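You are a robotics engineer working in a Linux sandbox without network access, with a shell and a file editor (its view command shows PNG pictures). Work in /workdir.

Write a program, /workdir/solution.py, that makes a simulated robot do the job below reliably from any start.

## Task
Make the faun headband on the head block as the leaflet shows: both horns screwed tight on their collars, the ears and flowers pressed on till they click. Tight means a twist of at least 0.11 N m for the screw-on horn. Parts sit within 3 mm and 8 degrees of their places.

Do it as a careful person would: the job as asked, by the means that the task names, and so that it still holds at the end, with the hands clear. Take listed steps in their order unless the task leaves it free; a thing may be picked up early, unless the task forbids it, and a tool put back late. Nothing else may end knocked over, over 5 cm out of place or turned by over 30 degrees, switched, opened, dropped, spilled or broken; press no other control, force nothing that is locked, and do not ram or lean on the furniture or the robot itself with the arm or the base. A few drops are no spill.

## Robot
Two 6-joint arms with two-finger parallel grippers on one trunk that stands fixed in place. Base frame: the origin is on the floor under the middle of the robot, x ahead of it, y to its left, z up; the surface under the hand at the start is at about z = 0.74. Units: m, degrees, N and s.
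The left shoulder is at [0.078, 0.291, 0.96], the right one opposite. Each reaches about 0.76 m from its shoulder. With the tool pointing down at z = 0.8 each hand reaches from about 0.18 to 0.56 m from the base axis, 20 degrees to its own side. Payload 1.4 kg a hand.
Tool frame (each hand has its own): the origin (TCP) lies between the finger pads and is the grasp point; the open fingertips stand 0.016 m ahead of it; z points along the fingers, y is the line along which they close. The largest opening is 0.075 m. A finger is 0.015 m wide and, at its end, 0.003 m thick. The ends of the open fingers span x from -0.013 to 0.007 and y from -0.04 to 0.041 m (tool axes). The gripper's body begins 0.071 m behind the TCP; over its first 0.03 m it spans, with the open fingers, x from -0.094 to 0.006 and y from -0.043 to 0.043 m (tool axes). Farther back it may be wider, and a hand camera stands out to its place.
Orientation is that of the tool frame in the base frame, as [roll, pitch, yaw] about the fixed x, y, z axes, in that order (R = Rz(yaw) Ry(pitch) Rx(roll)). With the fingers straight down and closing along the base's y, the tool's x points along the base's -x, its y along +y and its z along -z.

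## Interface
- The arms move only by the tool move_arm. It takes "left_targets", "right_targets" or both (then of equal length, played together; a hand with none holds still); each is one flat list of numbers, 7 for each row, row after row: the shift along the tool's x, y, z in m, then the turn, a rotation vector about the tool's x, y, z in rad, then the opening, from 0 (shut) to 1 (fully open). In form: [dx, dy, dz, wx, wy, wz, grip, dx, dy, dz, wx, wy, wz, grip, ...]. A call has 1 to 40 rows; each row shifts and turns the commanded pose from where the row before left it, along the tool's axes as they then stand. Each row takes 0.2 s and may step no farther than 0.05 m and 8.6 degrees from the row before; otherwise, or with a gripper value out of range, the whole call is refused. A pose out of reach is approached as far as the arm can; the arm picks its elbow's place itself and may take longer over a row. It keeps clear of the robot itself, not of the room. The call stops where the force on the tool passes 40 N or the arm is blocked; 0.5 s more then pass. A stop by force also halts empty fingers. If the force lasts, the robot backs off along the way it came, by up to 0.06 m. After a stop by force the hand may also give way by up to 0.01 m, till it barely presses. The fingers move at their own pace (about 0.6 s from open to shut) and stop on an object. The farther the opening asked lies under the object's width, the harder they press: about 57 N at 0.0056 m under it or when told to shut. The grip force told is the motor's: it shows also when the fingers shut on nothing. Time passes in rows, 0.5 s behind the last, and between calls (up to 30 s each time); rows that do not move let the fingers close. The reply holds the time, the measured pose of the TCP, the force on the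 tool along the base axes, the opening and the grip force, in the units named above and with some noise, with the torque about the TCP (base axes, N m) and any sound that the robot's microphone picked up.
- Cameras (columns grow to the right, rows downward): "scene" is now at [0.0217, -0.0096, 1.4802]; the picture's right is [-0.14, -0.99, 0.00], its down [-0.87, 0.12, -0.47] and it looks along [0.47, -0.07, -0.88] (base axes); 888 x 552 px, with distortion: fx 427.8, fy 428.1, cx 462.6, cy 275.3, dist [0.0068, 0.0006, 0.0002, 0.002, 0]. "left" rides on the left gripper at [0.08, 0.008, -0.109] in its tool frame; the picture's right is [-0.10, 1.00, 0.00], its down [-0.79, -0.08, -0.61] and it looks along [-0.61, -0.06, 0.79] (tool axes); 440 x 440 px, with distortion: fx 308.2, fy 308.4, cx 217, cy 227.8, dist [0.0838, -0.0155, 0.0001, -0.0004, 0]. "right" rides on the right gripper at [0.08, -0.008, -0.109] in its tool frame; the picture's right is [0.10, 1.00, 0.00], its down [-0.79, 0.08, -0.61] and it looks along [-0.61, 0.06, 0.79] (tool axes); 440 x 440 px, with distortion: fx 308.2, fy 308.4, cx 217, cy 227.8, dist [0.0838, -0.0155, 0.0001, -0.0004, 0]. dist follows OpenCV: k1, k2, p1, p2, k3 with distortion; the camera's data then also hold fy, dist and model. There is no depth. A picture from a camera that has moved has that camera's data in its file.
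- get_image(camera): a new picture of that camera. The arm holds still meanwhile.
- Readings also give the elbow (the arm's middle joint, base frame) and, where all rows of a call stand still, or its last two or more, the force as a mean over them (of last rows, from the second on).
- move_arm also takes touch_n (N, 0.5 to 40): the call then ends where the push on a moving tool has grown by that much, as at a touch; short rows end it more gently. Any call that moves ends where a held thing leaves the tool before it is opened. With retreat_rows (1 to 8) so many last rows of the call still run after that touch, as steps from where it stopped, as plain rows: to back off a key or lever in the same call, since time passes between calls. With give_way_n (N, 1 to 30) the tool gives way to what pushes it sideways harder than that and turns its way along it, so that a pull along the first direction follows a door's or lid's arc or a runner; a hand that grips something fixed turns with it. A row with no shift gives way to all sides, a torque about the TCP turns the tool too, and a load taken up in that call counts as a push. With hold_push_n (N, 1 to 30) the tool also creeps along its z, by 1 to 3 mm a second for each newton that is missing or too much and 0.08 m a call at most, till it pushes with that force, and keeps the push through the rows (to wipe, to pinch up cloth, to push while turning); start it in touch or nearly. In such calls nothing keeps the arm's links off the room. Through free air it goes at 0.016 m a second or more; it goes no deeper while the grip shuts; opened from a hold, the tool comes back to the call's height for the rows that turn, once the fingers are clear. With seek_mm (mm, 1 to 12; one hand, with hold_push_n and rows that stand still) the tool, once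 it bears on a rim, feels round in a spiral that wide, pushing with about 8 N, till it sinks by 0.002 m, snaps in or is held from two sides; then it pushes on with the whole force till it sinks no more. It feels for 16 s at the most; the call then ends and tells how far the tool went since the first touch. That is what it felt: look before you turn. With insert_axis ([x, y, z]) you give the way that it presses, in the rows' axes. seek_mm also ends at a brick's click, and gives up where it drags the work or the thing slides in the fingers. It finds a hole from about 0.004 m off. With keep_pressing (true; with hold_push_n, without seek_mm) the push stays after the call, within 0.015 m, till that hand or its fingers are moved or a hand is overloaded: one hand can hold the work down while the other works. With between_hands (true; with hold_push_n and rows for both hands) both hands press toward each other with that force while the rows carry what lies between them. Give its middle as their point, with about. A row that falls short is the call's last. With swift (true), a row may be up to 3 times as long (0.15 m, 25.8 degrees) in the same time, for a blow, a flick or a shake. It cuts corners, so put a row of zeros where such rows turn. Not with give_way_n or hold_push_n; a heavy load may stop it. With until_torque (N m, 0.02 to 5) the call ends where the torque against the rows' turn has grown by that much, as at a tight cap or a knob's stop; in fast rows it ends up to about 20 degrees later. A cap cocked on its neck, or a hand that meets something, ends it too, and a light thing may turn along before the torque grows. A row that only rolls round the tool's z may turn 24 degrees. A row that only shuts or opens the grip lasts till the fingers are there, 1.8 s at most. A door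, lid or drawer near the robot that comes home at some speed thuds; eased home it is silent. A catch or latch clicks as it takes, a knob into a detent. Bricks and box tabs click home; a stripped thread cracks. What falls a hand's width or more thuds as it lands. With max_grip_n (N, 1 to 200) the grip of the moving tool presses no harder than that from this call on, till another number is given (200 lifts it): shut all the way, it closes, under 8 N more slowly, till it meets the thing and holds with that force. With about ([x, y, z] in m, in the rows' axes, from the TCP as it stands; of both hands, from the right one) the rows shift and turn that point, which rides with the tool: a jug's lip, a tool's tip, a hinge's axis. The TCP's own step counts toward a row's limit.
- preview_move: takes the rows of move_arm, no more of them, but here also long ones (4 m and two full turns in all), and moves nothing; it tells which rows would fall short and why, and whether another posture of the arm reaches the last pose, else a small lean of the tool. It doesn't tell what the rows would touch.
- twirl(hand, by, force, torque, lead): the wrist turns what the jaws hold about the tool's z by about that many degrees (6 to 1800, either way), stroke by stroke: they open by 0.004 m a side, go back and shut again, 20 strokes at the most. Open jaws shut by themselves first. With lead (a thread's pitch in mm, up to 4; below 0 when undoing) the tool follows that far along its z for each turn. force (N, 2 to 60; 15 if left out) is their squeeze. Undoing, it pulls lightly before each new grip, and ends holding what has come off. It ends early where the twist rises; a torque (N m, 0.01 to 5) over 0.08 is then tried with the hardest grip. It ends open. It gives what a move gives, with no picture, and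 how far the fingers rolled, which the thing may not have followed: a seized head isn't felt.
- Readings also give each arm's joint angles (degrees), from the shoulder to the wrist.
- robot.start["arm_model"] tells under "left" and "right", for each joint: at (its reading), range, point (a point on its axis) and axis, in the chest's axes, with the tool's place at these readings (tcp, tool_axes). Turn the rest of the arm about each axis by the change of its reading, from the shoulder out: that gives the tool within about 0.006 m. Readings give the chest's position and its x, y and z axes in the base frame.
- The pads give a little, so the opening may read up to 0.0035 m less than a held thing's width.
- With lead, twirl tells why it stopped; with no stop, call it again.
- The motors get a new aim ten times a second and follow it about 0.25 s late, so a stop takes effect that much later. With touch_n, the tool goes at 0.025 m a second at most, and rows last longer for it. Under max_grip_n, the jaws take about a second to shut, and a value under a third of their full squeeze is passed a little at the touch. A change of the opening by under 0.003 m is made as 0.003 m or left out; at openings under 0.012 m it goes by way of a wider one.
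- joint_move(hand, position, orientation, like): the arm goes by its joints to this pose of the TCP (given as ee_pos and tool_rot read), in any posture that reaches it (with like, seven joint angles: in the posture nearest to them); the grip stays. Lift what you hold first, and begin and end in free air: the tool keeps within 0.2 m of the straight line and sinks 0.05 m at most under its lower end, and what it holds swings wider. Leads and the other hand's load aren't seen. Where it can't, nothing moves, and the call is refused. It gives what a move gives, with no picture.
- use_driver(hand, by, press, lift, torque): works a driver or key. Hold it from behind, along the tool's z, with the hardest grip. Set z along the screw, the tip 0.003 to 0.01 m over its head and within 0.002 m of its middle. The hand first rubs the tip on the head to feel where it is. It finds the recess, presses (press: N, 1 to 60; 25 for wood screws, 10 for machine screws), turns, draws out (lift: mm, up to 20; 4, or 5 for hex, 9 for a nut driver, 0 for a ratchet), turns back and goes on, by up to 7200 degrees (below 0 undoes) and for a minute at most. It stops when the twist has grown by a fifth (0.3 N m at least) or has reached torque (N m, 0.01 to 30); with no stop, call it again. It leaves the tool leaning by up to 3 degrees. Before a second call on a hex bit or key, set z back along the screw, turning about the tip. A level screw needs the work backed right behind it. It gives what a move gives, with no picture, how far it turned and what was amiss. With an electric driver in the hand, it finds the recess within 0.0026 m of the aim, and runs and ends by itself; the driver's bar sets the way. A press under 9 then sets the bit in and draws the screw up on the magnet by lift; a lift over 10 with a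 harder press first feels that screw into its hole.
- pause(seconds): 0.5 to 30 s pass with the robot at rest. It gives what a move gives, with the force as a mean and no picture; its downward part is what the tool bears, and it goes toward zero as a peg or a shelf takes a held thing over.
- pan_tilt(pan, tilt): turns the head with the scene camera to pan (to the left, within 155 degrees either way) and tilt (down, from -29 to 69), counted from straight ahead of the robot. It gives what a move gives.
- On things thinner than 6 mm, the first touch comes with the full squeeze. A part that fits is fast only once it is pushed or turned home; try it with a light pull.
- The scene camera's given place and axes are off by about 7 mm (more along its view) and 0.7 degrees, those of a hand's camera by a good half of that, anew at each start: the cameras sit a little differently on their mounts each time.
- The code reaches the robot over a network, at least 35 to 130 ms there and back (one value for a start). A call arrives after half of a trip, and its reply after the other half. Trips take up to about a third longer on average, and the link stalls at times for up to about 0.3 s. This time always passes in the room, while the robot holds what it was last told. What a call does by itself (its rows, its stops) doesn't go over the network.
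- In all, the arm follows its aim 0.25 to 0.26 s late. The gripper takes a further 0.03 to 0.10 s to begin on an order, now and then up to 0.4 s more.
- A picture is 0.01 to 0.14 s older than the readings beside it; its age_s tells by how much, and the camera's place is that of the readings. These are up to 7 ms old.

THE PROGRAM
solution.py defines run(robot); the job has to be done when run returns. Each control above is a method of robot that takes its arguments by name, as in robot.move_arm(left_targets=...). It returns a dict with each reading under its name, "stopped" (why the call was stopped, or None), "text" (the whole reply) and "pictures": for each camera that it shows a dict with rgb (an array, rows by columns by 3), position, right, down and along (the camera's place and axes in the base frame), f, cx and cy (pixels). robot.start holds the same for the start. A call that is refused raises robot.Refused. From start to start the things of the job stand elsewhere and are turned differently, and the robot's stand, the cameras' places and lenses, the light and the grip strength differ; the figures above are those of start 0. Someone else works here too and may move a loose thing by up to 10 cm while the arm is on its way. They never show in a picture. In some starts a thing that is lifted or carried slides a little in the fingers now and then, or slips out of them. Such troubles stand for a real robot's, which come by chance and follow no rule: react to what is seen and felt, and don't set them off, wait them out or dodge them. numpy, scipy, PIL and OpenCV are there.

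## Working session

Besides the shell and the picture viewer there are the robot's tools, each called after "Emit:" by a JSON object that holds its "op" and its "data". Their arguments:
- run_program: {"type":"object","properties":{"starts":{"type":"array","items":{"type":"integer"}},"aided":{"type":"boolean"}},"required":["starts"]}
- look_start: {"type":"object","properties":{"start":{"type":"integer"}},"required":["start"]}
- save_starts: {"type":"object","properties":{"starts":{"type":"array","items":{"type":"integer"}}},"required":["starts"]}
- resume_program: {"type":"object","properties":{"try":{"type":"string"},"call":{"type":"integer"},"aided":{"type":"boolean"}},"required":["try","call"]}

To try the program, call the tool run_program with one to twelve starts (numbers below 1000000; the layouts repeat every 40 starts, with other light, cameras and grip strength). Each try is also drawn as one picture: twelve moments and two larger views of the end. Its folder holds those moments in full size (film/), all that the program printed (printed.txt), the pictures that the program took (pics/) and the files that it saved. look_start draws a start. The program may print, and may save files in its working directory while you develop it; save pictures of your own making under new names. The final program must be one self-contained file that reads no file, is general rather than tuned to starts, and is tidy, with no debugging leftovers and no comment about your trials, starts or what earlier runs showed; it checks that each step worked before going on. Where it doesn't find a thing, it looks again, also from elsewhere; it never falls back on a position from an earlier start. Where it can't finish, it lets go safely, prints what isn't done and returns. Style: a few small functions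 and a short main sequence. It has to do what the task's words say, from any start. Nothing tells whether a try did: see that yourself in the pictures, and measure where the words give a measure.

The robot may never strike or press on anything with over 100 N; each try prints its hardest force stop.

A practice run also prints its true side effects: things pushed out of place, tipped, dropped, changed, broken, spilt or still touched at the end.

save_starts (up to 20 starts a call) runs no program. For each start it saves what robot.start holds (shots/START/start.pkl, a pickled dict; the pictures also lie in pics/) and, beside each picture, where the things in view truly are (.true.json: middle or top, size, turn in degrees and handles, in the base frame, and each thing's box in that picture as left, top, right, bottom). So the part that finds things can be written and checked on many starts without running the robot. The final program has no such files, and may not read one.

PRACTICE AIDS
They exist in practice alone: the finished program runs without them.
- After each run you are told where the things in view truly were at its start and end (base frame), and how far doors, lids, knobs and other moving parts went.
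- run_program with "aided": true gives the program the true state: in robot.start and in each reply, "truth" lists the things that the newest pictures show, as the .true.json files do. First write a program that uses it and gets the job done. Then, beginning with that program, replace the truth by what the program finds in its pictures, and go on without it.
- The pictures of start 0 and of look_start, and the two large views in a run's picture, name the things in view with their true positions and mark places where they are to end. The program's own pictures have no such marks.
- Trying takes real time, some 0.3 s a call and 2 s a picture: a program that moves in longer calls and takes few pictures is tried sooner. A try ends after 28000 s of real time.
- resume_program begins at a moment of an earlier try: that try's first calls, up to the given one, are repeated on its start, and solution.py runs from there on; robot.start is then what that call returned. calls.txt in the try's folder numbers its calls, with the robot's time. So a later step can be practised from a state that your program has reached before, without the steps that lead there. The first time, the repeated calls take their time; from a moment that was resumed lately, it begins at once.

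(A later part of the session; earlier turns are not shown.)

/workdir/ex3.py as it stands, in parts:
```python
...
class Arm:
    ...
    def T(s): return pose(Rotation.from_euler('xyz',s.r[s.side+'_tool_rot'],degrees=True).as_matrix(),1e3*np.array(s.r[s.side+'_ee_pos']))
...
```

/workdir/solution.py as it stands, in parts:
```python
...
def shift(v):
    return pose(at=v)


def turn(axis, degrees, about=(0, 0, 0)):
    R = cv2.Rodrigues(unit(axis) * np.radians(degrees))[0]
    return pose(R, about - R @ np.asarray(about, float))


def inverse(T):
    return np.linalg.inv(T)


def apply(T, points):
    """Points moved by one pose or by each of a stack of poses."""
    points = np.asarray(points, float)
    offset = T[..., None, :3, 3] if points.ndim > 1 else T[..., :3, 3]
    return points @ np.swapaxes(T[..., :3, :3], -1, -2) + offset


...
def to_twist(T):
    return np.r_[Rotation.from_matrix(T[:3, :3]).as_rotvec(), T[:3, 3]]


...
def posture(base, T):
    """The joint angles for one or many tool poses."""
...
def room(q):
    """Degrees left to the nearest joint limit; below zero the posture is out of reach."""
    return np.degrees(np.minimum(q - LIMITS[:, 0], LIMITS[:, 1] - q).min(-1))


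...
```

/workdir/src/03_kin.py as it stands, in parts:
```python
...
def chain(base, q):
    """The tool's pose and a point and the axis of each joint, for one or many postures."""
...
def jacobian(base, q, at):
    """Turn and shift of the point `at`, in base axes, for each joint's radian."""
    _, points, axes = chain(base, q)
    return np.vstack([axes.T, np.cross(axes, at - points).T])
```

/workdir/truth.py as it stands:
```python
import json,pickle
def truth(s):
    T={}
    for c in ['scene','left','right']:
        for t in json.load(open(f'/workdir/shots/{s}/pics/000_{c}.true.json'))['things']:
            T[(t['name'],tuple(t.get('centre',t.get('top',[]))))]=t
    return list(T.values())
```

View /workdir/v/m.png

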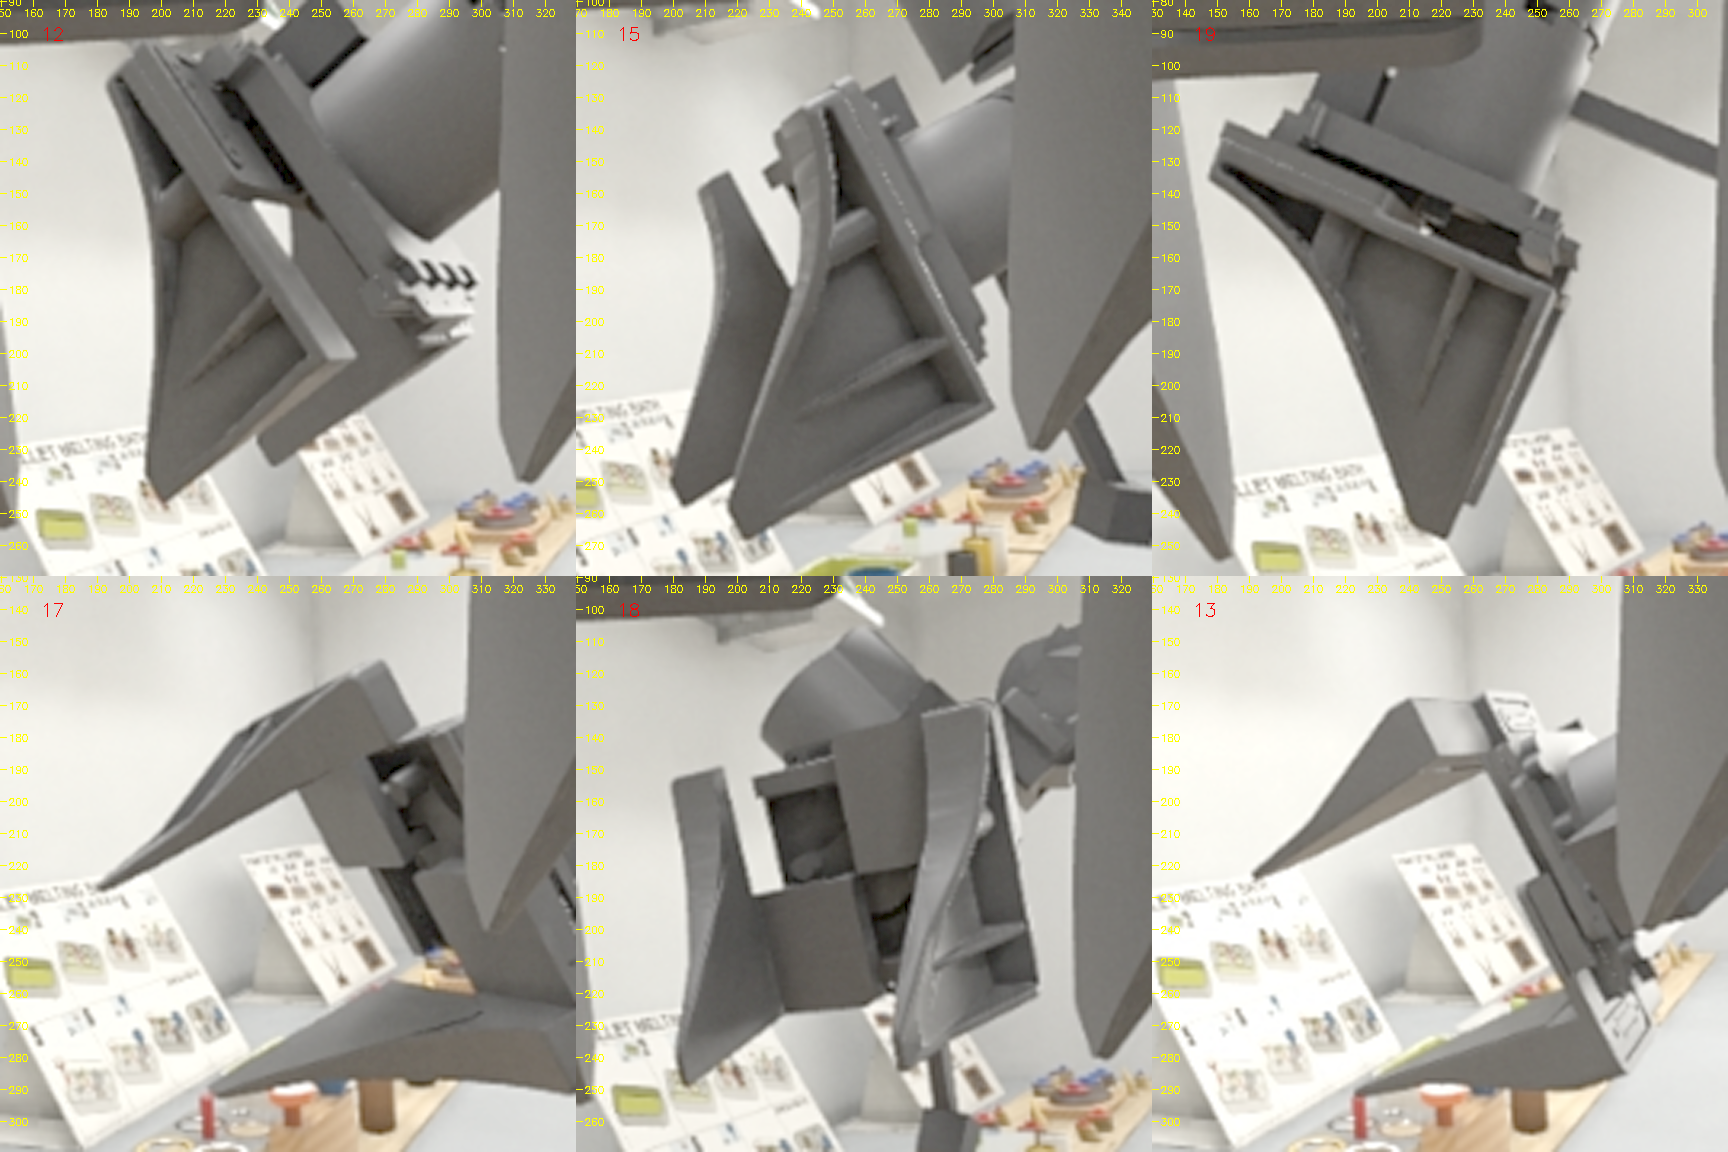

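```bash
cd /workdir && cat plot.py && cat > k3.py <<'E'
exec(open('dev.py').read()); exec(open('src/03_kin.py').read())
for s in (31,22,36):
    REC=pickle.load(open(f'runs/006_start{s}/rec.pkl','rb'))
    E=[];TA=[]
    for r in REC:
        if r['side']!='right': continue
        base=np.array([60,-300,960.]); J=jacobian(base,r['q'],r['T'][:3,3])
        tau=J.T@np.r_[r['M'],np.array(r['F'])/1e3]; E.append(r['qc']-r['q']); TA.append(tau)
    E,TA=np.array(E),np.array(TA)
    out=[]
    for j in range(6):
        A=np.c_[E[:,j],np.ones(len(E))]; c=np.linalg.lstsq(A,TA[:,j],rcond=None)[0]; out.append((c[0],c[1],(A@c-TA[:,j]).std()))
    print(s,np.array(out).T)
    R=[r for r in REC if r['tag']=='ramp']
    if s==31:
        for r in R[20:100:2]: print(np.degrees(r['qc']-R[0]['qc']),np.degrees(r['q']-R[0]['qc']),np.degrees(r['qc']-r['q']))
    for r in REC:
        if r['tag']=='go' and r['side']=='right': print('go',np.degrees(r['q']).round(0),np.degrees(r['qc']-r['q']))
E
python3 k3.py
```

```text
import cv2,numpy as np
def plot(series,size=(420,300),title=''):
    im=np.full((size[1],size[0],3),255,np.uint8)
    A=np.vstack([np.c_[x,y] for x,y in series]); lo,hi=A.min(0),A.max(0); hi=np.where(hi>lo,hi,lo+1)
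    f=lambda P:np.c_[40+(P[:,0]-lo[0])/(hi[0]-lo[0])*(size[0]-50),size[1]-20-(P[:,1]-lo[1])/(hi[1]-lo[1])*(size[1]-40)].astype(np.int32)
    for u in np.linspace(0,1,5):
        v=lo+u*(hi-lo); p=f(v[None])[0]
        cv2.line(im,(p[0],20),(p[0],size[1]-20),(225,)*3); cv2.line(im,(40,p[1]),(size[0],p[1]),(225,)*3)
        cv2.putText(im,'%.3g'%v[0],(p[0]-20,size[1]-5),0,0.35,(0,0,0)); cv2.putText(im,'%.3g'%v[1],(0,p[1]),0,0.35,(0,0,0))
    for (x,y),c in zip(series,[(255,0,0),(0,150,0),(0,0,255),(200,0,200),(0,150,200),(0,0,0)]*9):
        P=f(np.c_[x,y]); cv2.polylines(im,[P],False,c)
        for p in P: cv2.circle(im,tuple(p),1,c,-1)
    cv2.putText(im,title,(50,14),0,0.45,(0,0,0)); return im
31 [[-57.73 -36.66 -79.42  10.99   9.57  -8.04]
 [  0.15  -0.08   0.1   -0.06  -0.03   0.03]
 [  0.28   0.66   0.84   0.71   0.13   0.06]]
[0.8  2.4  1.92 1.28 1.12 1.12] [0.59 1.84 1.41 1.56 0.67 0.53] [ 0.21  0.56  0.51 -0.28  0.45  0.59]
[0.72 2.16 1.73 1.15 1.01 1.01] [0.55 1.85 1.37 1.59 0.65 0.5 ] [ 0.17  0.31  0.35 -0.44  0.36  0.51]
[0.64 1.92 1.54 1.02 0.9  0.9 ] [0.44 1.77 1.49 1.44 0.59 0.39] [ 0.2   0.15  0.05 -0.42  0.3   0.5 ]
[0.56 1.68 1.34 0.9  0.78 0.78] [0.42 1.76 1.47 1.48 0.59 0.38] [ 0.14 -0.08 -0.13 -0.58  0.2   0.4 ]
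[0.48 1.44 1.15 0.77 0.67 0.67] [0.32 1.72 1.52 1.47 0.58 0.38] [ 0.16 -0.28 -0.37 -0.7   0.09  0.29]
[0.4  1.2  0.96 0.64 0.56 0.56] [0.28 1.69 1.51 1.41 0.57 0.34] [ 0.12 -0.49 -0.55 -0.77 -0.01  0.22]
[0.32 0.96 0.77 0.51 0.45 0.45] [0.29 1.64 1.3  1.47 0.62 0.44] [ 0.03 -0.68 -0.53 -0.96 -0.18  0.01]
[0.24 0.72 0.58 0.38 0.34 0.34] [0.23 1.66 1.1  1.35 0.55 0.3 ] [ 0.01 -0.94 -0.52 -0.96 -0.21  0.04]
[0.16 0.48 0.38 0.26 0.22 0.22] [0.27 1.72 0.42 1.46 0.57 0.33] [-0.11 -1.24 -0.04 -1.21 -0.35 -0.1 ]
[0.08 0.24 0.19 0.13 0.11 0.11] [0.17 1.66 0.47 1.27 0.22 0.24] [-0.09 -1.42 -0.28 -1.15 -0.11 -0.13]
[0. 0. 0. 0. 0. 0.] [0.16 1.64 0.22 1.05 0.22 0.06] [-0.16 -1.64 -0.22 -1.05 -0.22 -0.06]
[-0.08 -0.24 -0.19 -0.13 -0.11 -0.11] [-0.1   1.01  0.21  0.78 -0.11  0.  ] [ 0.02 -1.25 -0.4  -0.91  0.   -0.12]
[-0.16 -0.48 -0.38 -0.26 -0.22 -0.22] [-0.06  1.03 -0.19  0.76  0.02  0.04] [-0.1  -1.51 -0.19 -1.02 -0.24 -0.27]
[-0.24 -0.72 -0.58 -0.38 -0.34 -0.34] [-0.09  0.75 -0.09  0.55 -0.06 -0.07] [-0.15 -1.47 -0.48 -0.93 -0.28 -0.27]
[-0.32 -0.96 -0.77 -0.51 -0.45 -0.45] [-0.14  0.45 -0.18  0.22 -0.18 -0.11] [-0.18 -1.41 -0.59 -0.74 -0.27 -0.34]
[-0.4  -1.2  -0.96 -0.64 -0.56 -0.56] [-0.19  0.45 -0.96  0.41 -0.22 -0.32] [-0.21 -1.65  0.   -1.05 -0.34 -0.24]
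[-0.48 -1.44 -1.15 -0.77 -0.67 -0.67] [-0.21 -0.32 -0.89  0.31 -0.19 -0.41] [-0.27 -1.12 -0.26 -1.08 -0.48 -0.26]
[-0.56 -1.68 -1.34 -0.9  -0.78 -0.78] [-0.3  -0.37 -0.99  0.36 -0.31 -0.57] [-0.26 -1.31 -0.36 -1.25 -0.48 -0.21]
[-0.64 -1.92 -1.54 -1.02 -0.9  -0.9 ] [-0.44 -0.73 -0.87 -0.   -0.53 -0.6 ] [-0.2  -1.19 -0.67 -1.02 -0.36 -0.3 ]
[-0.72 -2.16 -1.73 -1.15 -1.01 -1.01] [-0.46 -0.78 -1.36 -0.16 -0.75 -0.62] [-0.26 -1.38 -0.37 -0.99 -0.26 -0.39]
[-0.8  -2.4  -1.92 -1.28 -1.12 -1.12] [-0.54 -1.21 -1.41 -0.28 -0.73 -0.84] [-0.26 -1.19 -0.51 -1.   -0.39 -0.28]
[-0.72 -2.16 -1.73 -1.15 -1.01 -1.01] [-0.53 -1.24 -1.39 -0.47 -0.72 -0.82] [-0.19 -0.92 -0.34 -0.68 -0.29 -0.18]
[-0.64 -1.92 -1.54 -1.02 -0.9  -0.9 ] [-0.55 -1.27 -1.27 -0.55 -0.73 -0.84] [-0.09 -0.65 -0.26 -0.47 -0.17 -0.06]
[-0.56 -1.68 -1.34 -0.9  -0.78 -0.78] [-0.53 -1.17 -1.43 -0.39 -0.76 -0.74] [-0.03 -0.51  0.09 -0.5  -0.03 -0.04]
[-0.48 -1.44 -1.15 -0.77 -0.67 -0.67] [-0.41 -1.21 -1.33 -0.45 -0.64 -0.73] [-0.07 -0.23  0.18 -0.31 -0.03  0.06]
[-0.4  -1.2  -0.96 -0.64 -0.56 -0.56] [-0.41 -1.21 -1.29 -0.5  -0.64 -0.73] [ 0.01  0.01  0.33 -0.14  0.08  0.17]
[-0.32 -0.96 -0.77 -0.51 -0.45 -0.45] [-0.47 -1.17 -1.23 -0.3  -0.78 -0.78] [ 0.15  0.21  0.47 -0.21  0.33  0.33]
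[-0.24 -0.72 -0.58 -0.38 -0.34 -0.34] [-0.36 -1.13 -1.29 -0.18 -0.61 -0.69] [ 0.12  0.41  0.71 -0.2   0.28  0.36]
[-0.16 -0.48 -0.38 -0.26 -0.22 -0.22] [-0.35 -1.14 -1.04 -0.22 -0.7  -0.68] [ 0.19  0.66  0.65 -0.04  0.48  0.46]
[-0.08 -0.24 -0.19 -0.13 -0.11 -0.11] [-0.29 -1.05 -0.86 -0.09 -0.53 -0.72] [ 0.21  0.81  0.67 -0.04  0.41  0.61]
[ 0.  0. -0.  0.  0.  0.] [-0.23 -0.9  -0.7  -0.1  -0.48 -0.67] [0.23 0.9  0.7  0.1  0.48 0.67]
[0.08 0.24 0.19 0.13 0.11 0.11] [-0.24 -0.95 -0.51 -0.24 -0.49 -0.68] [0.32 1.19 0.7  0.36 0.6  0.79]
[0.16 0.48 0.38 0.26 0.22 0.22] [-0.26 -0.7  -0.39  0.19 -0.6  -0.7 ] [0.42 1.18 0.77 0.07 0.82 0.92]
[0.24 0.72 0.58 0.38 0.34 0.34] [-0.23 -0.55  0.05  0.01 -0.41 -0.43] [0.47 1.27 0.53 0.38 0.74 0.77]
[0.32 0.96 0.77 0.51 0.45 0.45] [-0.17 -0.2   0.25  0.25 -0.27 -0.38] [0.49 1.16 0.52 0.26 0.72 0.83]
[0.4  1.2  0.96 0.64 0.56 0.56] [-0.2  -0.18  0.74  0.24 -0.23 -0.33] [0.6  1.38 0.22 0.4  0.79 0.89]
[0.48 1.44 1.15 0.77 0.67 0.67] [-0.14  0.3   0.72  0.48 -0.14 -0.2 ] [0.62 1.14 0.43 0.29 0.81 0.87]
[0.56 1.68 1.34 0.9  0.78 0.78] [-0.    0.4   0.84  0.56 -0.11  0.01] [0.56 1.28 0.5  0.33 0.89 0.78]
[0.64 1.92 1.54 1.02 0.9  0.9 ] [0.2  0.74 0.83 0.73 0.4  0.18] [0.44 1.18 0.71 0.29 0.5  0.72]
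[0.72 2.16 1.73 1.15 1.01 1.01] [0.22 0.97 1.   1.03 0.45 0.28] [0.5  1.19 0.73 0.12 0.56 0.73]
go [-0.  9. 90. 81. -0. -1.] [ 0.36  0.59  0.26 -0.25  0.11  0.66]
go [ 17.  14. 105.  60.  -0.  17.] [ 0.26  0.89  0.81 -0.72  0.43  0.56]
go [ 0. 10. 91. 80. -0.  1.] [-0.18 -0.74 -1.17  0.41  0.12 -0.68]
go [42. 12. 91. 25. 35. 24.] [ 0.27  0.89  0.8  -1.27  0.76  0.37]
go [ 41.   3. 121.  -7.  37. 105.] [-0.27 -1.32  0.83 -1.03  0.47  0.84]
go [ 50.  14. 106.  -1.  45. -67.] [ 0.52  0.93 -0.97  0.76  0.98 -0.68]
go [ 27.   4. 111.  -3. -16.  -7.] [-0.19 -1.36  1.19 -1.3  -0.75  0.94]
go [ 20.   5. 118. -11. -23.  80.] [-0.26  0.86  1.   -1.3  -0.7   0.88]
go [ 33.   1. 124. -14. -11. -93.] [ 0.48 -1.09  0.8  -0.99  0.71 -0.75]
go [ 14.  20.  92.  13. -72. -36.] [-0.22  0.76 -0.08 -0.4  -0.97  1.2 ]
go [33. 36. 41. 73.  6. 11.] [0.61 0.59 0.43 0.02 1.13 0.99]
go [31. 25. 87. 36.  1.  1.] [-0.21 -1.62  1.28 -1.67 -0.47 -0.43]
22 [[-54.5  -44.32 -68.46  -0.01   5.63  -7.61]
 [  0.08  -0.08  -0.17  -0.19  -0.04   0.03]
 [  0.31   0.61   0.81   0.61   0.15   0.06]]
go [ 0.  8. 89. 81. -0.  0.] [-0.33  0.97  0.5  -0.47  0.39 -0.43]
go [ 17.  14. 105.  59.  -1.  17.] [ 0.26  0.92  0.48 -0.37  0.63  0.66]
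go [ 0. 10. 91. 80. -0.  1.] [-0.42 -1.15 -1.05  0.51  0.12 -0.62]
go [42. 12. 90. 25. 35. 24.] [ 0.11  0.65  1.13 -1.52  0.72  0.4 ]
go [ 41.   3. 120.  -6.  37. 105.] [-0.32 -1.17  1.1  -1.52  0.95  0.86]
go [ 50.  14. 106.  -1.  45. -68.] [ 0.44  1.06 -1.14  0.77  0.92 -0.19]
go [ 28.   4. 111.  -3. -16.  -7.] [-0.39 -1.28  1.19 -0.95 -0.86  0.59]
go [ 20.   5. 117. -11. -23.  80.] [-0.36  0.69  1.07 -1.29 -0.75  1.01]
go [ 34.   1. 124. -14. -11. -93.] [ 0.36 -1.26  0.8  -0.81  0.72 -0.85]
go [ 15.  20.  93.  13. -72. -36.] [-0.4   0.86 -0.33 -0.67 -1.16  1.52]
go [33. 36. 41. 73.  6. 11.] [ 0.45  0.48  0.74 -0.02  0.86  0.79]
go [31. 24. 87. 35.  1.  1.] [-0.48 -1.28  0.48 -1.11 -0.85 -0.41]
36 [[-68.29 -42.72 -77.51  -4.16  10.94  -9.42]
 [  0.14  -0.06   0.16  -0.16  -0.01   0.04]
 [  0.36   0.69   0.96   0.74   0.17   0.07]]
go [-0. 10. 91. 80.  1. -0.] [ 0.01 -1.16 -0.69  0.35 -0.51  0.21]
go [ 17.  14. 105.  60.   0.  17.] [ 0.63  0.71  0.53 -0.48 -0.23  0.73]
go [ 0. 10. 91. 80.  0.  0.] [-0.29 -1.04 -0.99  0.63 -0.39 -0.49]
go [41. 12. 92. 25. 34. 24.] [ 0.65  0.67 -0.15 -1.07  1.19  0.58]
go [ 41.   3. 120.  -7.  37. 105.] [-0.48 -1.23  1.12 -1.18  0.73  0.98]
go [ 50.  14. 106.  -1.  45. -67.] [ 0.41  0.9  -0.63  0.47  0.72 -0.65]
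go [ 28.   4. 111.  -3. -16.  -7.] [-0.61 -1.27  1.19 -1.25 -1.03  0.78]
go [ 20.   5. 117. -11. -23.  80.] [-0.22  0.86  1.04 -1.37 -0.54  0.84]
go [ 33.   1. 124. -13. -11. -93.] [ 0.48 -0.78  0.74 -1.23  0.8  -0.72]
go [ 14.  20.  93.  12. -72. -35.] [-0.23  0.93 -0.77  0.51 -0.73  0.35]
go [33. 36. 42. 72.  6. 11.] [ 0.42  1.   -0.38  0.24  0.71  0.72]
go [31. 24. 87. 35.  1.  1.] [-0.36 -1.36  0.43 -0.77 -0.54 -0.39]
```

```bash
cd /workdir && cat > k3.py <<'E'
exec(open('dev.py').read()); exec(open('src/03_kin.py').read())
for s in (31,):
    REC=pickle.load(open(f'runs/006_start{s}/rec.pkl','rb'))
    base=np.array([60,-300,960.])
    R=[r for r in REC if r['tag']=='ramp']
    for r in R[20:100]: 
        j=np.array(r['j']); print(j[[0,1,3,4,5,6]],r['T'][:3,3],r['F'])
    for side in ('left','right'):
        D=np.array([np.degrees(r['q'])-(np.array(r['j'])[[0,1,3,4,5,6]]-[0,0,0,0,90,0])*([1,1,1,1,1,1] if side=='right' else [-1,1,1,1,-1,-1]) for r in REC if r['side']==side]); print(D.mean(0),D.std(0))
    D=np.array([chain(base,np.radians(np.array(r['j'])[[0,1,3,4,5,6]]-[0,0,0,0,90,0]))[0][:3,3]-r['T'][:3,3] for r in REC if r['side']=='right']); print(D.mean(0),D.std(0))
st,LOG=pickle.load(open('runs/006_start31/log.pkl','rb'))
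print({k:v for k,v in LOG[0].items() if k not in('pictures','T','cmd')}); print({k:v for k,v in LOG[0]['pictures']['left'].items() if k!='rgb'})
for k in range(6): print(LOG[k]['pictures']['left']['position'],LOG[k]['pictures']['left']['along'],LOG[k]['left_ee_pos'],LOG[k]['left_tool_rot'],LOG[k]['left_width'],LOG[k]['left_finger_force'])
print(st['arm_model']['right'],st['chest position'])
E
python3 k3.py
```

```text
[30.9 24.8 89.4 35.7 90.8  0.8] [456.8 -64.  924.7] [-1.5, -1.0, 0.1]
[30.9 24.8 89.4 35.7 90.8  0.8] [456.9 -64.  924.8] [1.0, -0.3, 1.1]
[30.9 24.8 89.4 35.7 90.8  0.8] [457.  -64.2 924.8] [-1.5, -0.9, -0.8]
[30.8 24.7 89.4 35.6 90.8  0.8] [457.4 -64.8 924.9] [0.6, 0.4, 1.3]
[30.8 24.7 89.4 35.6 90.8  0.8] [457.5 -64.9 924.9] [-1.8, -2.1, -0.3]
[30.8 24.7 89.3 35.7 90.8  0.7] [457.5 -65.  925. ] [-0.8, -1.3, -0.6]
[30.8 24.7 89.3 35.7 90.8  0.7] [457.5 -65.  925.1] [-0.9, -0.5, -1.5]
[30.7 24.7 89.3 35.6 90.8  0.7] [457.7 -65.6 925. ] [1.8, 0.4, -0.9]
[30.7 24.7 89.3 35.6 90.8  0.7] [457.8 -65.8 925.1] [-1.7, -1.7, -1.5]
[30.7 24.7 89.3 35.7 90.8  0.7] [458.  -65.4 925.5] [-1.8, -0.3, -1.4]
[30.7 24.7 89.3 35.7 90.8  0.7] [458.2 -65.9 925.5] [-1.5, -0.9, -1.9]
[30.6 24.7 89.2 35.6 90.7  0.7] [458.6 -65.7 926.5] [-3.2, -1.6, -2.0]
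[30.6 24.6 89.2 35.6 90.8  0.7] [458.9 -65.5 927. ] [0.2, 1.8, -1.2]
[30.7 24.7 88.9 35.6 90.8  0.7] [460.1 -65.  927.9] [-2.7, -1.6, -2.6]
[30.6 24.6 88.9 35.6 90.8  0.7] [460.3 -65.1 928.2] [-1.2, 0.3, -1.1]
[30.7 24.6 88.4 35.6 90.8  0.7] [462.2 -63.4 931.2] [0.2, 0.3, -1.7]
[30.6 24.6 88.3 35.6 90.8  0.7] [462.5 -63.5 931.5] [-2.4, -0.8, -2.1]
[30.6 24.6 88.3 35.6 90.7  0.6] [462.7 -63.6 931.7] [-1.6, -1.2, -3.5]
[30.6 24.6 88.3 35.4 90.5  0.6] [462.9 -63.1 932. ] [1.6, 1.5, -2.4]
[30.6 24.6 88.2 35.4 90.5  0.6] [463.5 -62.6 932.9] [-1.3, 0.3, -3.8]
[30.6 24.6 88.1 35.2 90.5  0.4] [464.8 -62.2 934. ] [1.5, 1.4, -3.2]
[30.4 24.5 88.1 35.2 90.4  0.4] [465.4 -63.1 934.5] [0.8, 2.1, -2.2]
[30.3 24.  88.1 35.  90.2  0.4] [466.6 -62.6 939.4] [2.6, 3.1, -2.3]
[30.3 24.  88.1 35.  90.2  0.4] [466.6 -62.4 939.6] [0.6, 1.3, -2.8]
[30.3 24.  87.7 35.  90.2  0.3] [468.2 -61.6 941.7] [-0.1, 0.6, -2.7]
[30.3 23.9 87.7 35.  90.2  0.3] [468.2 -61.6 941.9] [0.9, 1.2, -2.3]
[30.3 23.8 87.7 34.8 90.1  0.2] [468.7 -61.5 943.7] [3.2, 3.1, -1.3]
[30.2 23.4 87.7 34.5 90.   0.2] [470.2 -60.6 947. ] [1.3, 2.1, -2.9]
[30.2 23.4 87.6 34.5 90.   0.2] [470.2 -60.7 947.1] [0.0, 1.6, -3.4]
[30.2 23.4 87.4 34.5 90.   0.2] [471.3 -60.4 948.9] [-0.4, 0.8, -3.9]
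[30.2 23.4 87.  34.5 90.   0. ] [472.8 -59.7 951.6] [1.5, 1.5, -2.4]
[30.2 22.7 87.  34.5 90.  -0.1] [473.2 -59.9 956.8] [3.9, 3.4, -0.9]
[30.2 22.6 87.  34.5 90.  -0.1] [473.1 -59.9 957.5] [0.3, 0.8, -2.0]
[30.2 22.6 87.  34.5 90.  -0.2] [473.3 -60.  957.8] [2.0, 1.9, -0.4]
[30.1 22.5 87.  34.5 89.9 -0.2] [473.6 -60.3 958.4] [2.1, 2.4, -2.1]
[30.  22.5 87.  34.5 89.9 -0.2] [473.9 -60.7 958.7] [-1.0, 1.0, -3.8]
[30.  22.3 87.  34.2 89.7 -0.3] [474.6 -60.3 961.2] [2.9, 1.7, -2.4]
[30.  22.3 87.  34.2 89.7 -0.3] [474.6 -60.3 961.3] [0.0, 0.5, -3.7]
[29.9 22.1 86.5 34.  89.5 -0.3] [476.7 -58.6 965. ] [2.6, 2.9, -1.6]
[29.9 22.1 86.5 34.  89.4 -0.3] [476.9 -58.6 965.5] [0.9, 1.2, -1.9]
[29.8 21.7 86.5 33.9 89.5 -0.5] [477.7 -59.1 969. ] [2.8, 2.1, -2.0]
[29.8 21.7 86.5 33.8 89.5 -0.5] [478.1 -58.9 969.4] [1.6, 2.1, -1.1]
[29.8 21.7 86.5 33.7 89.5 -0.5] [478.2 -58.7 969.5] [4.0, 4.2, 0.5]
[29.9 21.7 86.5 33.7 89.5 -0.5] [478.1 -58.6 969.4] [3.0, 2.3, -0.5]
[29.8 21.7 86.5 33.7 89.5 -0.5] [478.1 -58.9 969.2] [0.6, 0.7, -2.1]
[29.8 21.7 86.5 33.7 89.5 -0.5] [478.1 -58.8 969.2] [4.1, 2.7, 1.0]
[29.9 21.7 86.5 33.7 89.5 -0.5] [478.  -58.6 969.1] [2.1, 1.2, -1.0]
[30.  21.8 86.5 33.7 89.5 -0.5] [477.6 -58.1 968.9] [2.2, 0.3, 0.2]
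[30.  21.7 86.5 33.7 89.5 -0.5] [477.5 -58.1 968.9] [5.7, 3.4, 2.8]
[29.9 21.8 86.6 33.7 89.5 -0.5] [477.5 -58.3 968.6] [1.5, 1.6, 0.7]
[30.  21.8 86.6 33.7 89.5 -0.5] [477.5 -58.1 968.7] [5.0, 2.9, 2.5]
[29.9 21.8 86.6 33.7 89.5 -0.5] [477.7 -58.6 968.5] [1.6, 1.6, 0.4]
[30.  21.8 86.6 33.9 89.5 -0.4] [476.7 -58.7 967.6] [-2.2, -1.3, -1.1]
[29.9 21.8 86.6 34.  89.5 -0.5] [476.7 -59.2 967.5] [1.1, 1.0, 1.5]
[30.  21.8 86.6 34.  89.5 -0.4] [476.3 -58.4 967.4] [-0.3, 0.0, 0.9]
[30.  21.8 86.7 34.  89.6 -0.4] [475.9 -58.5 967. ] [1.9, 0.5, 2.5]
[30.  21.8 86.8 34.  89.5 -0.4] [475.3 -58.5 966. ] [0.0, -0.7, 1.5]
[30.  21.8 86.9 34.  89.5 -0.4] [475.1 -58.8 965.1] [1.6, -0.1, 2.6]
[30.1 21.8 87.1 34.  89.7 -0.4] [474.3 -59.2 963.9] [-0.6, -0.9, 1.9]
[30.1 21.8 87.1 34.  89.7 -0.4] [474.3 -59.3 963.8] [0.7, -0.4, 2.3]
[30.2 22.1 87.1 34.1 89.7 -0.4] [473.5 -59.1 961.7] [-2.6, -1.7, 1.2]
[30.1 22.1 87.1 34.1 89.7 -0.4] [473.6 -59.3 961.7] [-0.2, -0.3, 2.9]
[30.2 22.1 87.2 34.1 89.7 -0.4] [473.3 -59.3 961.2] [-0.1, -1.5, 2.5]
[30.2 22.2 87.3 34.3 89.7 -0.3] [472.3 -59.8 959.3] [-1.7, -0.7, 1.7]
[30.2 22.2 87.6 34.3 89.7 -0.3] [471.4 -60.3 957.6] [0.3, -0.5, 3.4]
[30.2 22.2 87.7 34.3 89.7 -0.3] [470.8 -60.6 956.4] [-0.4, 0.1, 3.3]
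[30.2 22.4 87.8 34.3 89.9 -0.1] [470.4 -61.  954.1] [-1.5, -1.3, 1.4]
[30.2 22.8 87.9 34.4 89.9 -0.1] [469.6 -61.6 950.9] [2.0, 1.1, 2.4]
[30.2 22.8 88.  34.5 89.9 -0.1] [468.7 -61.8 949.6] [-1.6, -2.1, 1.8]
[30.2 22.8 88.  34.5 90.   0. ] [468.7 -61.8 949.6] [-0.1, 0.0, 2.5]
[30.2 22.8 88.5 34.5 90.   0. ] [467.  -63.2 946.5] [-1.5, -1.4, 1.6]
[30.2 23.  88.5 34.6 90.   0.1] [466.4 -63.3 944.6] [0.5, -1.6, 1.6]
[30.2 23.3 88.5 34.7 90.1  0.2] [466.  -63.4 942.4] [-0.6, -1.3, 1.3]
[30.3 23.4 88.5 34.7 90.1  0.3] [465.8 -63.  942.1] [-0.5, -2.4, 0.7]
[30.4 23.4 88.7 34.7 90.2  0.4] [464.6 -62.8 940.8] [-0.6, -1.4, 2.4]
[30.6 23.4 88.7 34.7 90.6  0.4] [464.5 -62.6 940.8] [-0.3, -0.7, 2.0]
[30.6 23.7 88.7 34.9 90.6  0.5] [463.8 -62.9 937.9] [-0.7, -1.3, 2.9]
[30.6 23.9 88.8 35.1 90.6  0.5] [462.9 -63.5 935.7] [-0.7, -0.9, 1.9]
[30.6 23.9 89.  35.1 90.6  0.6] [462.  -63.9 934.6] [1.3, -0.9, 2.8]
[30.6 23.9 89.2 35.1 90.7  0.7] [460.9 -64.3 932.9] [-0.2, -0.8, 2.4]
[-0.01 -0.05  0.05 -0.02  0.01 -0.01] [0.03 0.03 0.04 0.03 0.04 0.03]
[ 0.    0.   -0.   -0.    0.01 -0.  ] [0.04 0.05 0.07 0.07 0.05 0.04]
[ 0.   -0.02  0.01] [0.24 0.25 0.32]
{'stopped': None, 'text': 'taken', 'taken': '', 'tag': 'own 1', 'q': array([-0.3 ,  0.25,  1.84,  1.04,  0.  , -0.29]), 'side': 'left', 'w': 0.075}
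{'position': array([0.25, 0.21, 1.01]), 'right': array([ 0.11,  0.99, -0.01]), 'down': array([ 0.78, -0.08,  0.62]), 'along': array([ 0.62, -0.07, -0.78]), 'f': 308.2, 'cx': 217.0, 'cy': 227.8, 'fy': 308.4, 'dist': array([ 0.08, -0.02,  0.  , -0.  ,  0.  ]), 'model': 'radial', 'age_s': 0.048}Traceback (most recent call last):
  File "/workdir/k3.py", line 13, in <module>
    for k in range(6): print(LOG[k]['pictures']['left']['position'],LOG[k]['pictures']['left']['along'],LOG[k]['left_ee_pos'],LOG[k]['left_tool_rot'],LOG[k]['left_width'],LOG[k]['left_finger_force'])
                                                                                                        ~~~~~~^^^^^^^^^^^^^^^
KeyError: 'left_ee_pos'
```

```bash
cd /workdir && cat > ex4.py <<'E'
import pickle,time
np.set_printoptions(precision=2,suppress=True,linewidth=170)
DOWN=np.diag([-1.,1,-1,1])
def orient(at,yaw,tilt,roll=0): return shift(at)@turn(Z,yaw)@turn(Y,-tilt)@DOWN@turn(Z,roll)
REC=[]
class Arm:
    def __init__(s,robot,side):
        s.robot,s.side,s.r=robot,side,robot.start
        s.base=np.array([60,300 if side=='left' else -300,960.]); s.grip=1.0
        s.sync()
    def sync(s):
        s.cmd=s.T
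        s.r=s.robot.joint_move(hand=s.side,position=list(s.cmd[:3,3]/1e3),orientation=list(Rotation.from_matrix(s.cmd[:3,:3]).as_euler('xyz',degrees=True)))
    @property
    def T(s): return chain(s.base,s.q)[0]
    @property
    def q(s):
        m=1 if s.side=='right' else -1
        q=np.radians(np.delete(s.r[s.side+'_joint angles'],2)-[0,0,0,0,90,0])*[m,1,1,1,m,m]
        p=chain(s.base,q)[0][:3,3]; J=jacobian(s.base,q,p)[3:]
        return q+J.T@np.linalg.solve(J@J.T+150**2*np.eye(3),1e3*np.array(s.r[s.side+'_ee_pos'])-p)
    @property
    def qc(s): return posture(s.base,s.cmd)
    def send(s,qs,tag='',**kw):
        rows=[]; q0=s.q
        for T in chain(s.base,qs)[0]:
            t=to_twist(inverse(s.cmd)@T); s.cmd=T; rows.append([*t[3:]/1e3,*t[:3],s.grip])
        for i in range(0,len(rows),40):
            s.r=s.robot.move_arm(**{s.side+'_targets':[float(x) for r in rows[i:i+40] for x in r]},**kw)
            if s.r['stopped']: print('STOP',tag,s.r['stopped']); s.sync(); break
        REC.append(dict(tag=tag,side=s.side,qs=np.array(qs),q0=q0,qc=s.qc,q=s.q,T=s.T,cmd=s.cmd,r={k:v for k,v in s.r.items() if k not in('pictures','truth')}))
    def go(s,T,tag='go',step=6):
        q1=posture(s.base,T); q0=s.qc
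        if room(q1)<3: return False
        n=int(np.degrees(abs(q1-q0).sum())/step*1.5)+3
        s.send([q0+(q1-q0)*(1-np.cos(np.pi*(i+1)/n))/2 for i in range(n)],tag); return True
def run(robot):
    rng=np.random.default_rng(1)
    L,R=Arm(robot,'left'),Arm(robot,'right')
    L.go(orient((220,490,1050),50,0)); R.go(orient((330,-300,1000),0,0))
    R.go(orient((470,-60,1000),30,35)); q0=R.qc
    es=[]
    for k in (1,-1,1,-1):
        R.send([q0+np.radians(2.5)*k*u for u in (-.5,0,.5,1,1)],'side'); es.append(R.qc-R.q)
    c=np.mean(es,0); f=(es[0]+es[2]-es[1]-es[3])/4; print(np.degrees(c),np.degrees(f))
    R.send([R.q+c]*2,'mid')
    for hold in (1,2,4):
        for k in range(40):
            sg=np.sign(q0-R.q+np.radians(rng.normal(0,1.5,6))); a=sg*(f*0.8+np.radians(rng.uniform(0,1.2,6))*[.5,1,1,1,1,1])
            R.send([R.q+c+a]*hold+[R.q+c+a*0.15],f'pulse{hold}')
    n=0
    while n<30:
        if R.go(orient((rng.uniform(250,520),rng.uniform(-450,0),rng.uniform(1000,1100)),rng.uniform(-30,60),rng.uniform(0,80))):
            n+=1
            R.go(shift(rng.normal(0,15,3))@R.cmd,'short',3)
    things=[t for t in robot.get_image(camera='scene')['truth'] if 'centre' in t]
    H=1e3*np.array([t['centre'] for t in things if t['name']=='headband board'][0])
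    P=1e3*np.array([t['centre'][:2] for t in things+robot.start['truth'] if 'centre' in t])
    C=[np.array([H[0]+x,y]) for x in (-55,20) for y in range(-380,-150,10) if H[1]-400<y<H[1]-170]
    p=max(C,key=lambda c:np.linalg.norm(P-c,axis=1).min()); print(p)
    R.grip=0
    R.go(orient((330,-300,1000),0,0)); 
    for yaw,tilt,side in ((0,30,0),(0,20,25)):
        O=lambda z:shift((*p,z))@turn(X,side)@orient((0,0,0),yaw,tilt)
        R.go(O(800)); R.go(O(762),step=3); qa=R.q
        J=jacobian(R.base,qa,apply(R.T,(2,0,15))); kp=np.array([80,80,80,10,10,10])
        for F in (0,3,6,9,12,15,18,21,24,24,18,12,6,0):
            R.send([qa+c+J[3:].T@[0,0,-F/1e3]/kp]*3,'press')
            print(F,np.degrees(R.q-qa),np.degrees(R.qc-R.q),R.T[:3,3],R.r.get('right_mean force'))
            if np.linalg.norm(R.T[:2,3]-p)>30: break
        R.go(O(800),step=3); print(R.T[:3,3],R.cmd[:3,3])
    pickle.dump((c,f,REC),open('rec.pkl','wb'))
E
cat src/01*.py src/03*.py ex4.py > solution.py; python3 - <<'E'
from truth import *
for s in range(40):
    t={x['name']:x for x in truth(s)}
    h=t.get('head block') or t['headband board']; b=t.get('vine headband',{})
    print(s,h['centre'][:2],b.get('centre'),b.get('yaw'),b.get('tilt'),end=' | ')
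E
```

```text
0 [0.48, -0.025] [0.535, 0.23, 0.815] -90.0 0 | 1 [0.38, -0.025] [0.52, 0.309, 0.811] 124.0 4 | 2 [0.48, 0.075] [0.564, 0.419, 0.811] -143.0 4 | 3 [0.48, 0.125] [0.506, 0.32, 0.815] 58.0 0 | 4 [0.48, 0.075] [0.537, 0.414, 0.815] -38.0 0 | Traceback (most recent call last):
  File "<stdin>", line 4, in <module>
KeyError: 'headband board'
```

Emit:
{"op": "run_program", "data": {"starts": [31,22], "aided": true}}

```text
start 31: the program ran to its end; ended at 599 s after 238 calls; force stops 0; side effects: none; picture: runs/007_start31/film.png
truly, at the start (base frame, m): vine headband middle [0.638, 0.327, 0.811], turned -178.0 degrees; moss collar middle [0.486, -0.169, 0.754], turned -80.0 degrees; moss collar middle [0.381, -0.006, 0.75], turned -86.0 degrees; screw-on horn middle [0.525, -0.291, 0.761], turned -177.0 degrees; left faun ear middle [0.404, 0.432, 0.753], turned 35.0 degrees; screw-on horn middle [0.656, -0.225, 0.761], turned -54.0 degrees; right faun ear middle [0.571, -0.371, 0.754], turned -30.0 degrees; red rose middle [0.416, -0.189, 0.761], turned 126.0 degrees; white daisy middle [0.461, 0.324, 0.761], turned 35.0 degrees; white daisy middle [0.412, 0.126, 0.761], turned 178.0 degrees; pink rose middle [0.637, 0.16, 0.761], turned -99.0 degrees; pink rose middle [0.396, 0.06, 0.761], turned -11.0 degrees; yellow sunflower middle [0.683, 0.208, 0.753], turned 88.0 degrees; dial thermometer middle [0.638, -0.505, 0.801], turned -90.0 degrees; filling funnel middle [0.638, -0.6, 0.808], turned -90.0 degrees
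truly, at the end (base frame, m): vine headband middle [0.638, 0.327, 0.811], turned -178.0 degrees; moss collar middle [0.486, -0.169, 0.754], turned -80.0 degrees; moss collar middle [0.381, -0.006, 0.75], turned -86.0 degrees; screw-on horn middle [0.525, -0.291, 0.761], turned -177.0 degrees; left faun ear middle [0.404, 0.432, 0.753], turned 35.0 degrees; screw-on horn middle [0.656, -0.225, 0.761], turned -54.0 degrees; right faun ear middle [0.571, -0.371, 0.754], turned -30.0 degrees; red rose middle [0.416, -0.189, 0.761], turned 126.0 degrees; white daisy middle [0.461, 0.324, 0.761], turned 35.0 degrees; white daisy middle [0.412, 0.126, 0.761], turned 178.0 degrees; pink rose middle [0.637, 0.16, 0.761], turned -99.0 degrees; pink rose middle [0.396, 0.06, 0.761], turned -11.0 degrees; yellow sunflower middle [0.683, 0.208, 0.753], turned 88.0 degrees; dial thermometer middle [0.638, -0.505, 0.801], turned -90.0 degrees; cup rack middle [0.75, -0.57, 0.783], turned -90.0 degrees; head block middle [0.53, 0.025, 0.824], turned -90.0 degrees
02] [ 476.79 -369.2   764.11] [-0.02, 0.15, 23.26]
24 [ 0.09  1.08 -0.25  0.87  0.2   0.2 ] [-0.09  6.17  4.71 11.1   0.79 -0.02] [ 476.79 -369.2   764.11] [0.27, 0.03, 22.97]
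18 [ 0.    0.89 -0.72  1.09  0.2   0.1 ] [0.   4.59 4.04 7.82 0.54 0.07] [ 479.82 -370.51  767.3 ] [-0.6, 0.69, 18.67]
12 [-0.02  0.68 -0.74  0.77  0.11  0.1 ] [0.02 3.02 2.91 5.07 0.38 0.06] [ 481.9  -370.79  769.31] [0.12, 0.64, 14.2]
6 [ 0.04  0.48 -0.78  0.75  0.08  0.1 ] [-0.04  1.44  1.79  2.03  0.14  0.05] [ 482.95 -370.44  770.92] [-1.32, 0.5, 9.65]
0 [-0.01  0.29 -0.83  0.78  0.   -0.  ] [ 0.01 -0.15  0.7  -1.06 -0.03  0.15] [ 483.81 -370.8   772.51] [-1.54, 0.78, 4.57]
[ 478.66 -369.26  790.64] [ 475. -370.  800.]
0 [ 0.16 -0.04 -0.18 -0.01  0.03 -0.01] [-0.16  0.19  0.05 -0.27 -0.05  0.15] [ 483.12 -370.99  770.88] [-5.44, 1.95, 1.63]
3 [ 0.1   0.26 -0.17 -0.    0.31 -0.  ] [-0.09  0.75  0.5  -0.06  0.97 -0.17] [ 481.82 -371.82  768.38] [-5.42, 2.93, 2.63]
6 [ 0.11  0.33 -0.13 -0.14  0.51 -0.  ] [-0.11  1.54  0.93  0.3   2.08 -0.49] [ 481.75 -372.22  767.48] [-5.12, 2.75, 5.46]
9 [ 0.01  0.47 -0.19 -0.12  0.71 -0.1 ] [-0.01  2.27  1.45  0.5   3.19 -0.71] [ 481.38 -373.53  766.5 ] [-3.56, 2.19, 7.99]
12 [-0.04  0.55 -0.18 -0.21  0.72 -0.11] [ 0.04  3.05  1.91  0.81  4.48 -1.03] [ 481.32 -373.89  765.87] [-0.21, 0.54, 10.24]
15 [ 0.02  0.66 -0.21 -0.13  0.81 -0.1 ] [-0.02  3.81  2.4   0.95  5.71 -1.36] [ 480.86 -373.53  765.1 ] [-3.01, 1.85, 13.67]
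18 [ 0.08  0.78 -0.21 -0.24  0.93 -0.11] [-0.08  4.55  2.87  1.28  6.9  -1.67] [ 480.95 -373.4   764.14] [-2.24, 1.58, 16.78]
21 [-0.05  0.87 -0.21 -0.23  1.03 -0.11] [ 0.06  5.34  3.33  1.49  8.1  -1.99] [ 480.38 -374.57  763.41] [-1.7, 1.45, 19.19]
24 [ 0.07  1.17 -0.64  0.22  1.12 -0.11] [-0.06  5.9   4.23  1.26  9.32 -2.32] [ 480.47 -373.9   762.67] [-1.71, 1.27, 21.53]
24 [ 0.07  1.17 -0.64  0.22  1.12 -0.11] [-0.06  5.9   4.23  1.26  9.32 -2.32] [ 480.47 -373.9   762.67] [-1.2, 0.95, 21.7]
18 [ 0.08  1.04 -0.69  0.29  0.92 -0.1 ] [-0.08  4.29  3.34  0.74  6.91 -1.68] [ 481.02 -373.41  763.97] [-0.7, 0.82, 17.95]
12 [ 0.19  0.85 -0.73  0.45  0.82 -0.01] [-0.19  2.75  2.46  0.15  4.39 -1.13] [ 481.54 -372.4   765.61] [-2.27, 0.95, 12.34]
6 [ 0.15  0.66 -0.77  0.6   0.53 -0.01] [-0.14  1.21  1.57 -0.44  2.06 -0.49] [ 481.94 -372.08  767.38] [-2.46, 0.62, 7.81]
0 [ 0.06  0.51 -0.77  0.68  0.14 -0.01] [-0.05 -0.36  0.63 -0.97 -0.17  0.16] [ 482.21 -371.78  768.94] [-2.97, 1.01, 1.84]
[ 472.89 -368.22  784.8 ] [ 475. -370.  800.]

start 22: the program ran to its end; ended at 606 s after 238 calls; force stops 0; side effects: none; picture: runs/007_start22/film.png
truly, at the start (base frame, m): vine headband middle [0.543, 0.293, 0.815], turned -34.0 degrees; moss collar middle [0.412, -0.186, 0.754], turned -92.0 degrees; moss collar middle [0.668, -0.073, 0.753], turned -166.0 degrees; screw-on horn middle [0.463, -0.469, 0.754], turned -147.0 degrees; left faun ear middle [0.416, 0.409, 0.751], turned -157.0 degrees; screw-on horn middle [0.634, -0.269, 0.761], turned 91.0 degrees; right faun ear middle [0.421, -0.455, 0.751], turned 122.0 degrees; red rose middle [0.403, -0.055, 0.761], turned 163.0 degrees; white daisy middle [0.384, 0.1, 0.752], turned -59.0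 degrees; white daisy middle [0.489, -0.342, 0.761], turned -179.0 degrees; pink rose middle [0.407, 0.308, 0.761], turned -64.0 degrees; pink rose middle [0.632, -0.151, 0.761], turned 146.0 degrees; yellow sunflower middle [0.642, 0.066, 0.761], turned -101.0 degrees; head block middle [0.53, -0.025, 0.824], turned -90.0 degrees; headband board middle [0.53, -0.025, 0.754], turned -90.0 degrees
truly, at the end (base frame, m): vine headband middle [0.543, 0.293, 0.815], turned -34.0 degrees; moss collar middle [0.412, -0.186, 0.754], turned -92.0 degrees; moss collar middle [0.669, -0.073, 0.752], turned -168.0 degrees; screw-on horn middle [0.462, -0.469, 0.754], turned -146.0 degrees; left faun ear middle [0.416, 0.409, 0.751], turned -157.0 degrees; screw-on horn middle [0.634, -0.269, 0.761], turned 91.0 degrees; right faun ear middle [0.421, -0.455, 0.751], turned 122.0 degrees; red rose middle [0.403, -0.055, 0.761], turned 163.0 degrees; white daisy middle [0.384, 0.1, 0.752], turned -59.0 degrees; white daisy middle [0.489, -0.342, 0.761], turned -179.0 degrees; pink rose middle [0.407, 0.308, 0.761], turned -64.0 degrees; pink rose middle [0.632, -0.151, 0.761], turned 146.0 degrees; yellow sunflower middle [0.642, 0.066, 0.761], turned -101.0 degrees; head block middle [0.53, -0.025, 0.824], turned -90.0 degrees; headband board middle [0.53, -0.025, 0.754], turned -90.0 degrees; headband leaflet middle [0.831, -0.006, 0.873], turned -85.0 degrees
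6 -212.52  762.29] [0.08, 0.2, 21.38]
24 [-0.17  0.96  0.24  0.86 -0.51 -0.1 ] [ 0.08  7.45  4.72 11.79 -0.57  0.06] [ 549.26 -212.52  762.29] [0.16, 0.17, 21.43]
18 [-0.2   0.76 -0.09  0.82 -0.4  -0.  ] [ 0.11  5.54  3.75  8.68 -0.44 -0.02] [ 552.27 -212.48  765.64] [1.35, 0.29, 17.42]
12 [-0.05  0.58 -0.14  0.57 -0.22  0.01] [-0.04  3.61  2.51  5.78 -0.37 -0.01] [ 554.08 -211.33  767.8 ] [1.84, 0.29, 12.63]
6 [-0.07  0.41 -0.22  0.48 -0.21 -0.1 ] [-0.02  1.67  1.3   2.72 -0.13  0.1 ] [ 555.49 -211.32  769.72] [-1.44, -0.47, 7.39]
0 [-0.05  0.21 -0.26  0.53 -0.11 -0.1 ] [-0.03 -0.24  0.05 -0.47  0.02  0.12] [ 556.27 -211.32  771.58] [-2.74, -0.92, 2.04]
[ 548.68 -212.11  783.22] [ 550. -210.  800.]
0 [ 0.08 -0.05 -0.07  0.02  0.03 -0.1 ] [-0.17  0.02 -0.14  0.03 -0.12  0.12] [ 555.01 -208.    771.05] [-5.6, 0.05, 0.98]
3 [ 0.15  0.03  0.36  0.05  0.6  -0.1 ] [-0.24  0.97  0.02  0.95  0.48 -0.2 ] [ 552.19 -209.04  767.71] [1.17, -0.31, 2.14]
6 [ 0.03  0.23  0.41  0.2   0.79 -0.2 ] [-0.12  1.81  0.55  1.77  1.46 -0.42] [ 550.96 -210.72  765.47] [-3.48, 0.62, 4.83]
9 [ 0.11  0.32  0.44  0.14  1.01 -0.1 ] [-0.19  2.76  1.11  2.77  2.42 -0.84] [ 550.67 -210.61  764.4 ] [-3.54, 0.1, 7.32]
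12 [ 0.    0.42  0.44  0.24  1.01 -0.2 ] [-0.09  3.69  1.69  3.63  3.59 -1.06] [ 550.06 -211.61  763.41] [-3.9, 0.83, 9.93]
15 [ 0.02  0.62  0.17  0.67  1.1  -0.2 ] [-0.11  4.53  2.55  4.16  4.68 -1.39] [ 549.41 -211.71  762.59] [-4.01, 0.91, 12.82]
18 [ 0.01  0.91 -0.23  1.17  1.1  -0.2 ] [-0.1   5.27  3.54  4.61  5.85 -1.71] [ 548.92 -211.81  761.58] [-3.94, 0.66, 16.48]
21 [ 0.08  1.02 -0.21  1.19  1.11 -0.2 ] [-0.17  6.2   4.1   5.55  7.02 -2.03] [ 548.25 -211.28  760.57] [1.07, 0.38, 19.06]
24 [ 0.06  1.21 -0.32  1.48  1.22 -0.2 ] [-0.15  7.04  4.8   6.21  8.08 -2.35] [ 547.23 -211.77  759.17] [-1.25, 0.91, 22.01]
24 [ 0.06  1.21 -0.32  1.48  1.22 -0.2 ] [-0.15  7.04  4.8   6.21  8.08 -2.35] [ 547.23 -211.77  759.17] [-0.99, 0.79, 21.93]
18 [ 0.02  1.03 -0.43  1.36  1.1  -0.2 ] [-0.11  5.15  3.74  4.42  5.85 -1.71] [ 549.   -211.72  761.4 ] [-0.62, 0.53, 17.48]
12 [ 0.03  0.84 -0.4   1.09  0.9  -0.2 ] [-0.12  3.27  2.54  2.78  3.7  -1.07] [ 550.44 -211.02  763.29] [-0.11, -0.35, 12.2]
6 [ 0.19  0.65 -0.42  1.07  0.72 -0.1 ] [-0.28  1.38  1.38  0.9   1.53 -0.52] [ 550.9  -209.09  765.12] [2.29, -0.38, 6.98]
0 [-0.07  0.51 -0.46  0.05  0.3  -0.1 ] [-0.02 -0.55  0.24  0.01 -0.4   0.12] [ 555.78 -210.03  767.8 ] [1.14, 0.1, 0.72]
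[ 545.23 -209.89  779.84] [ 550. -210.  800.]
```

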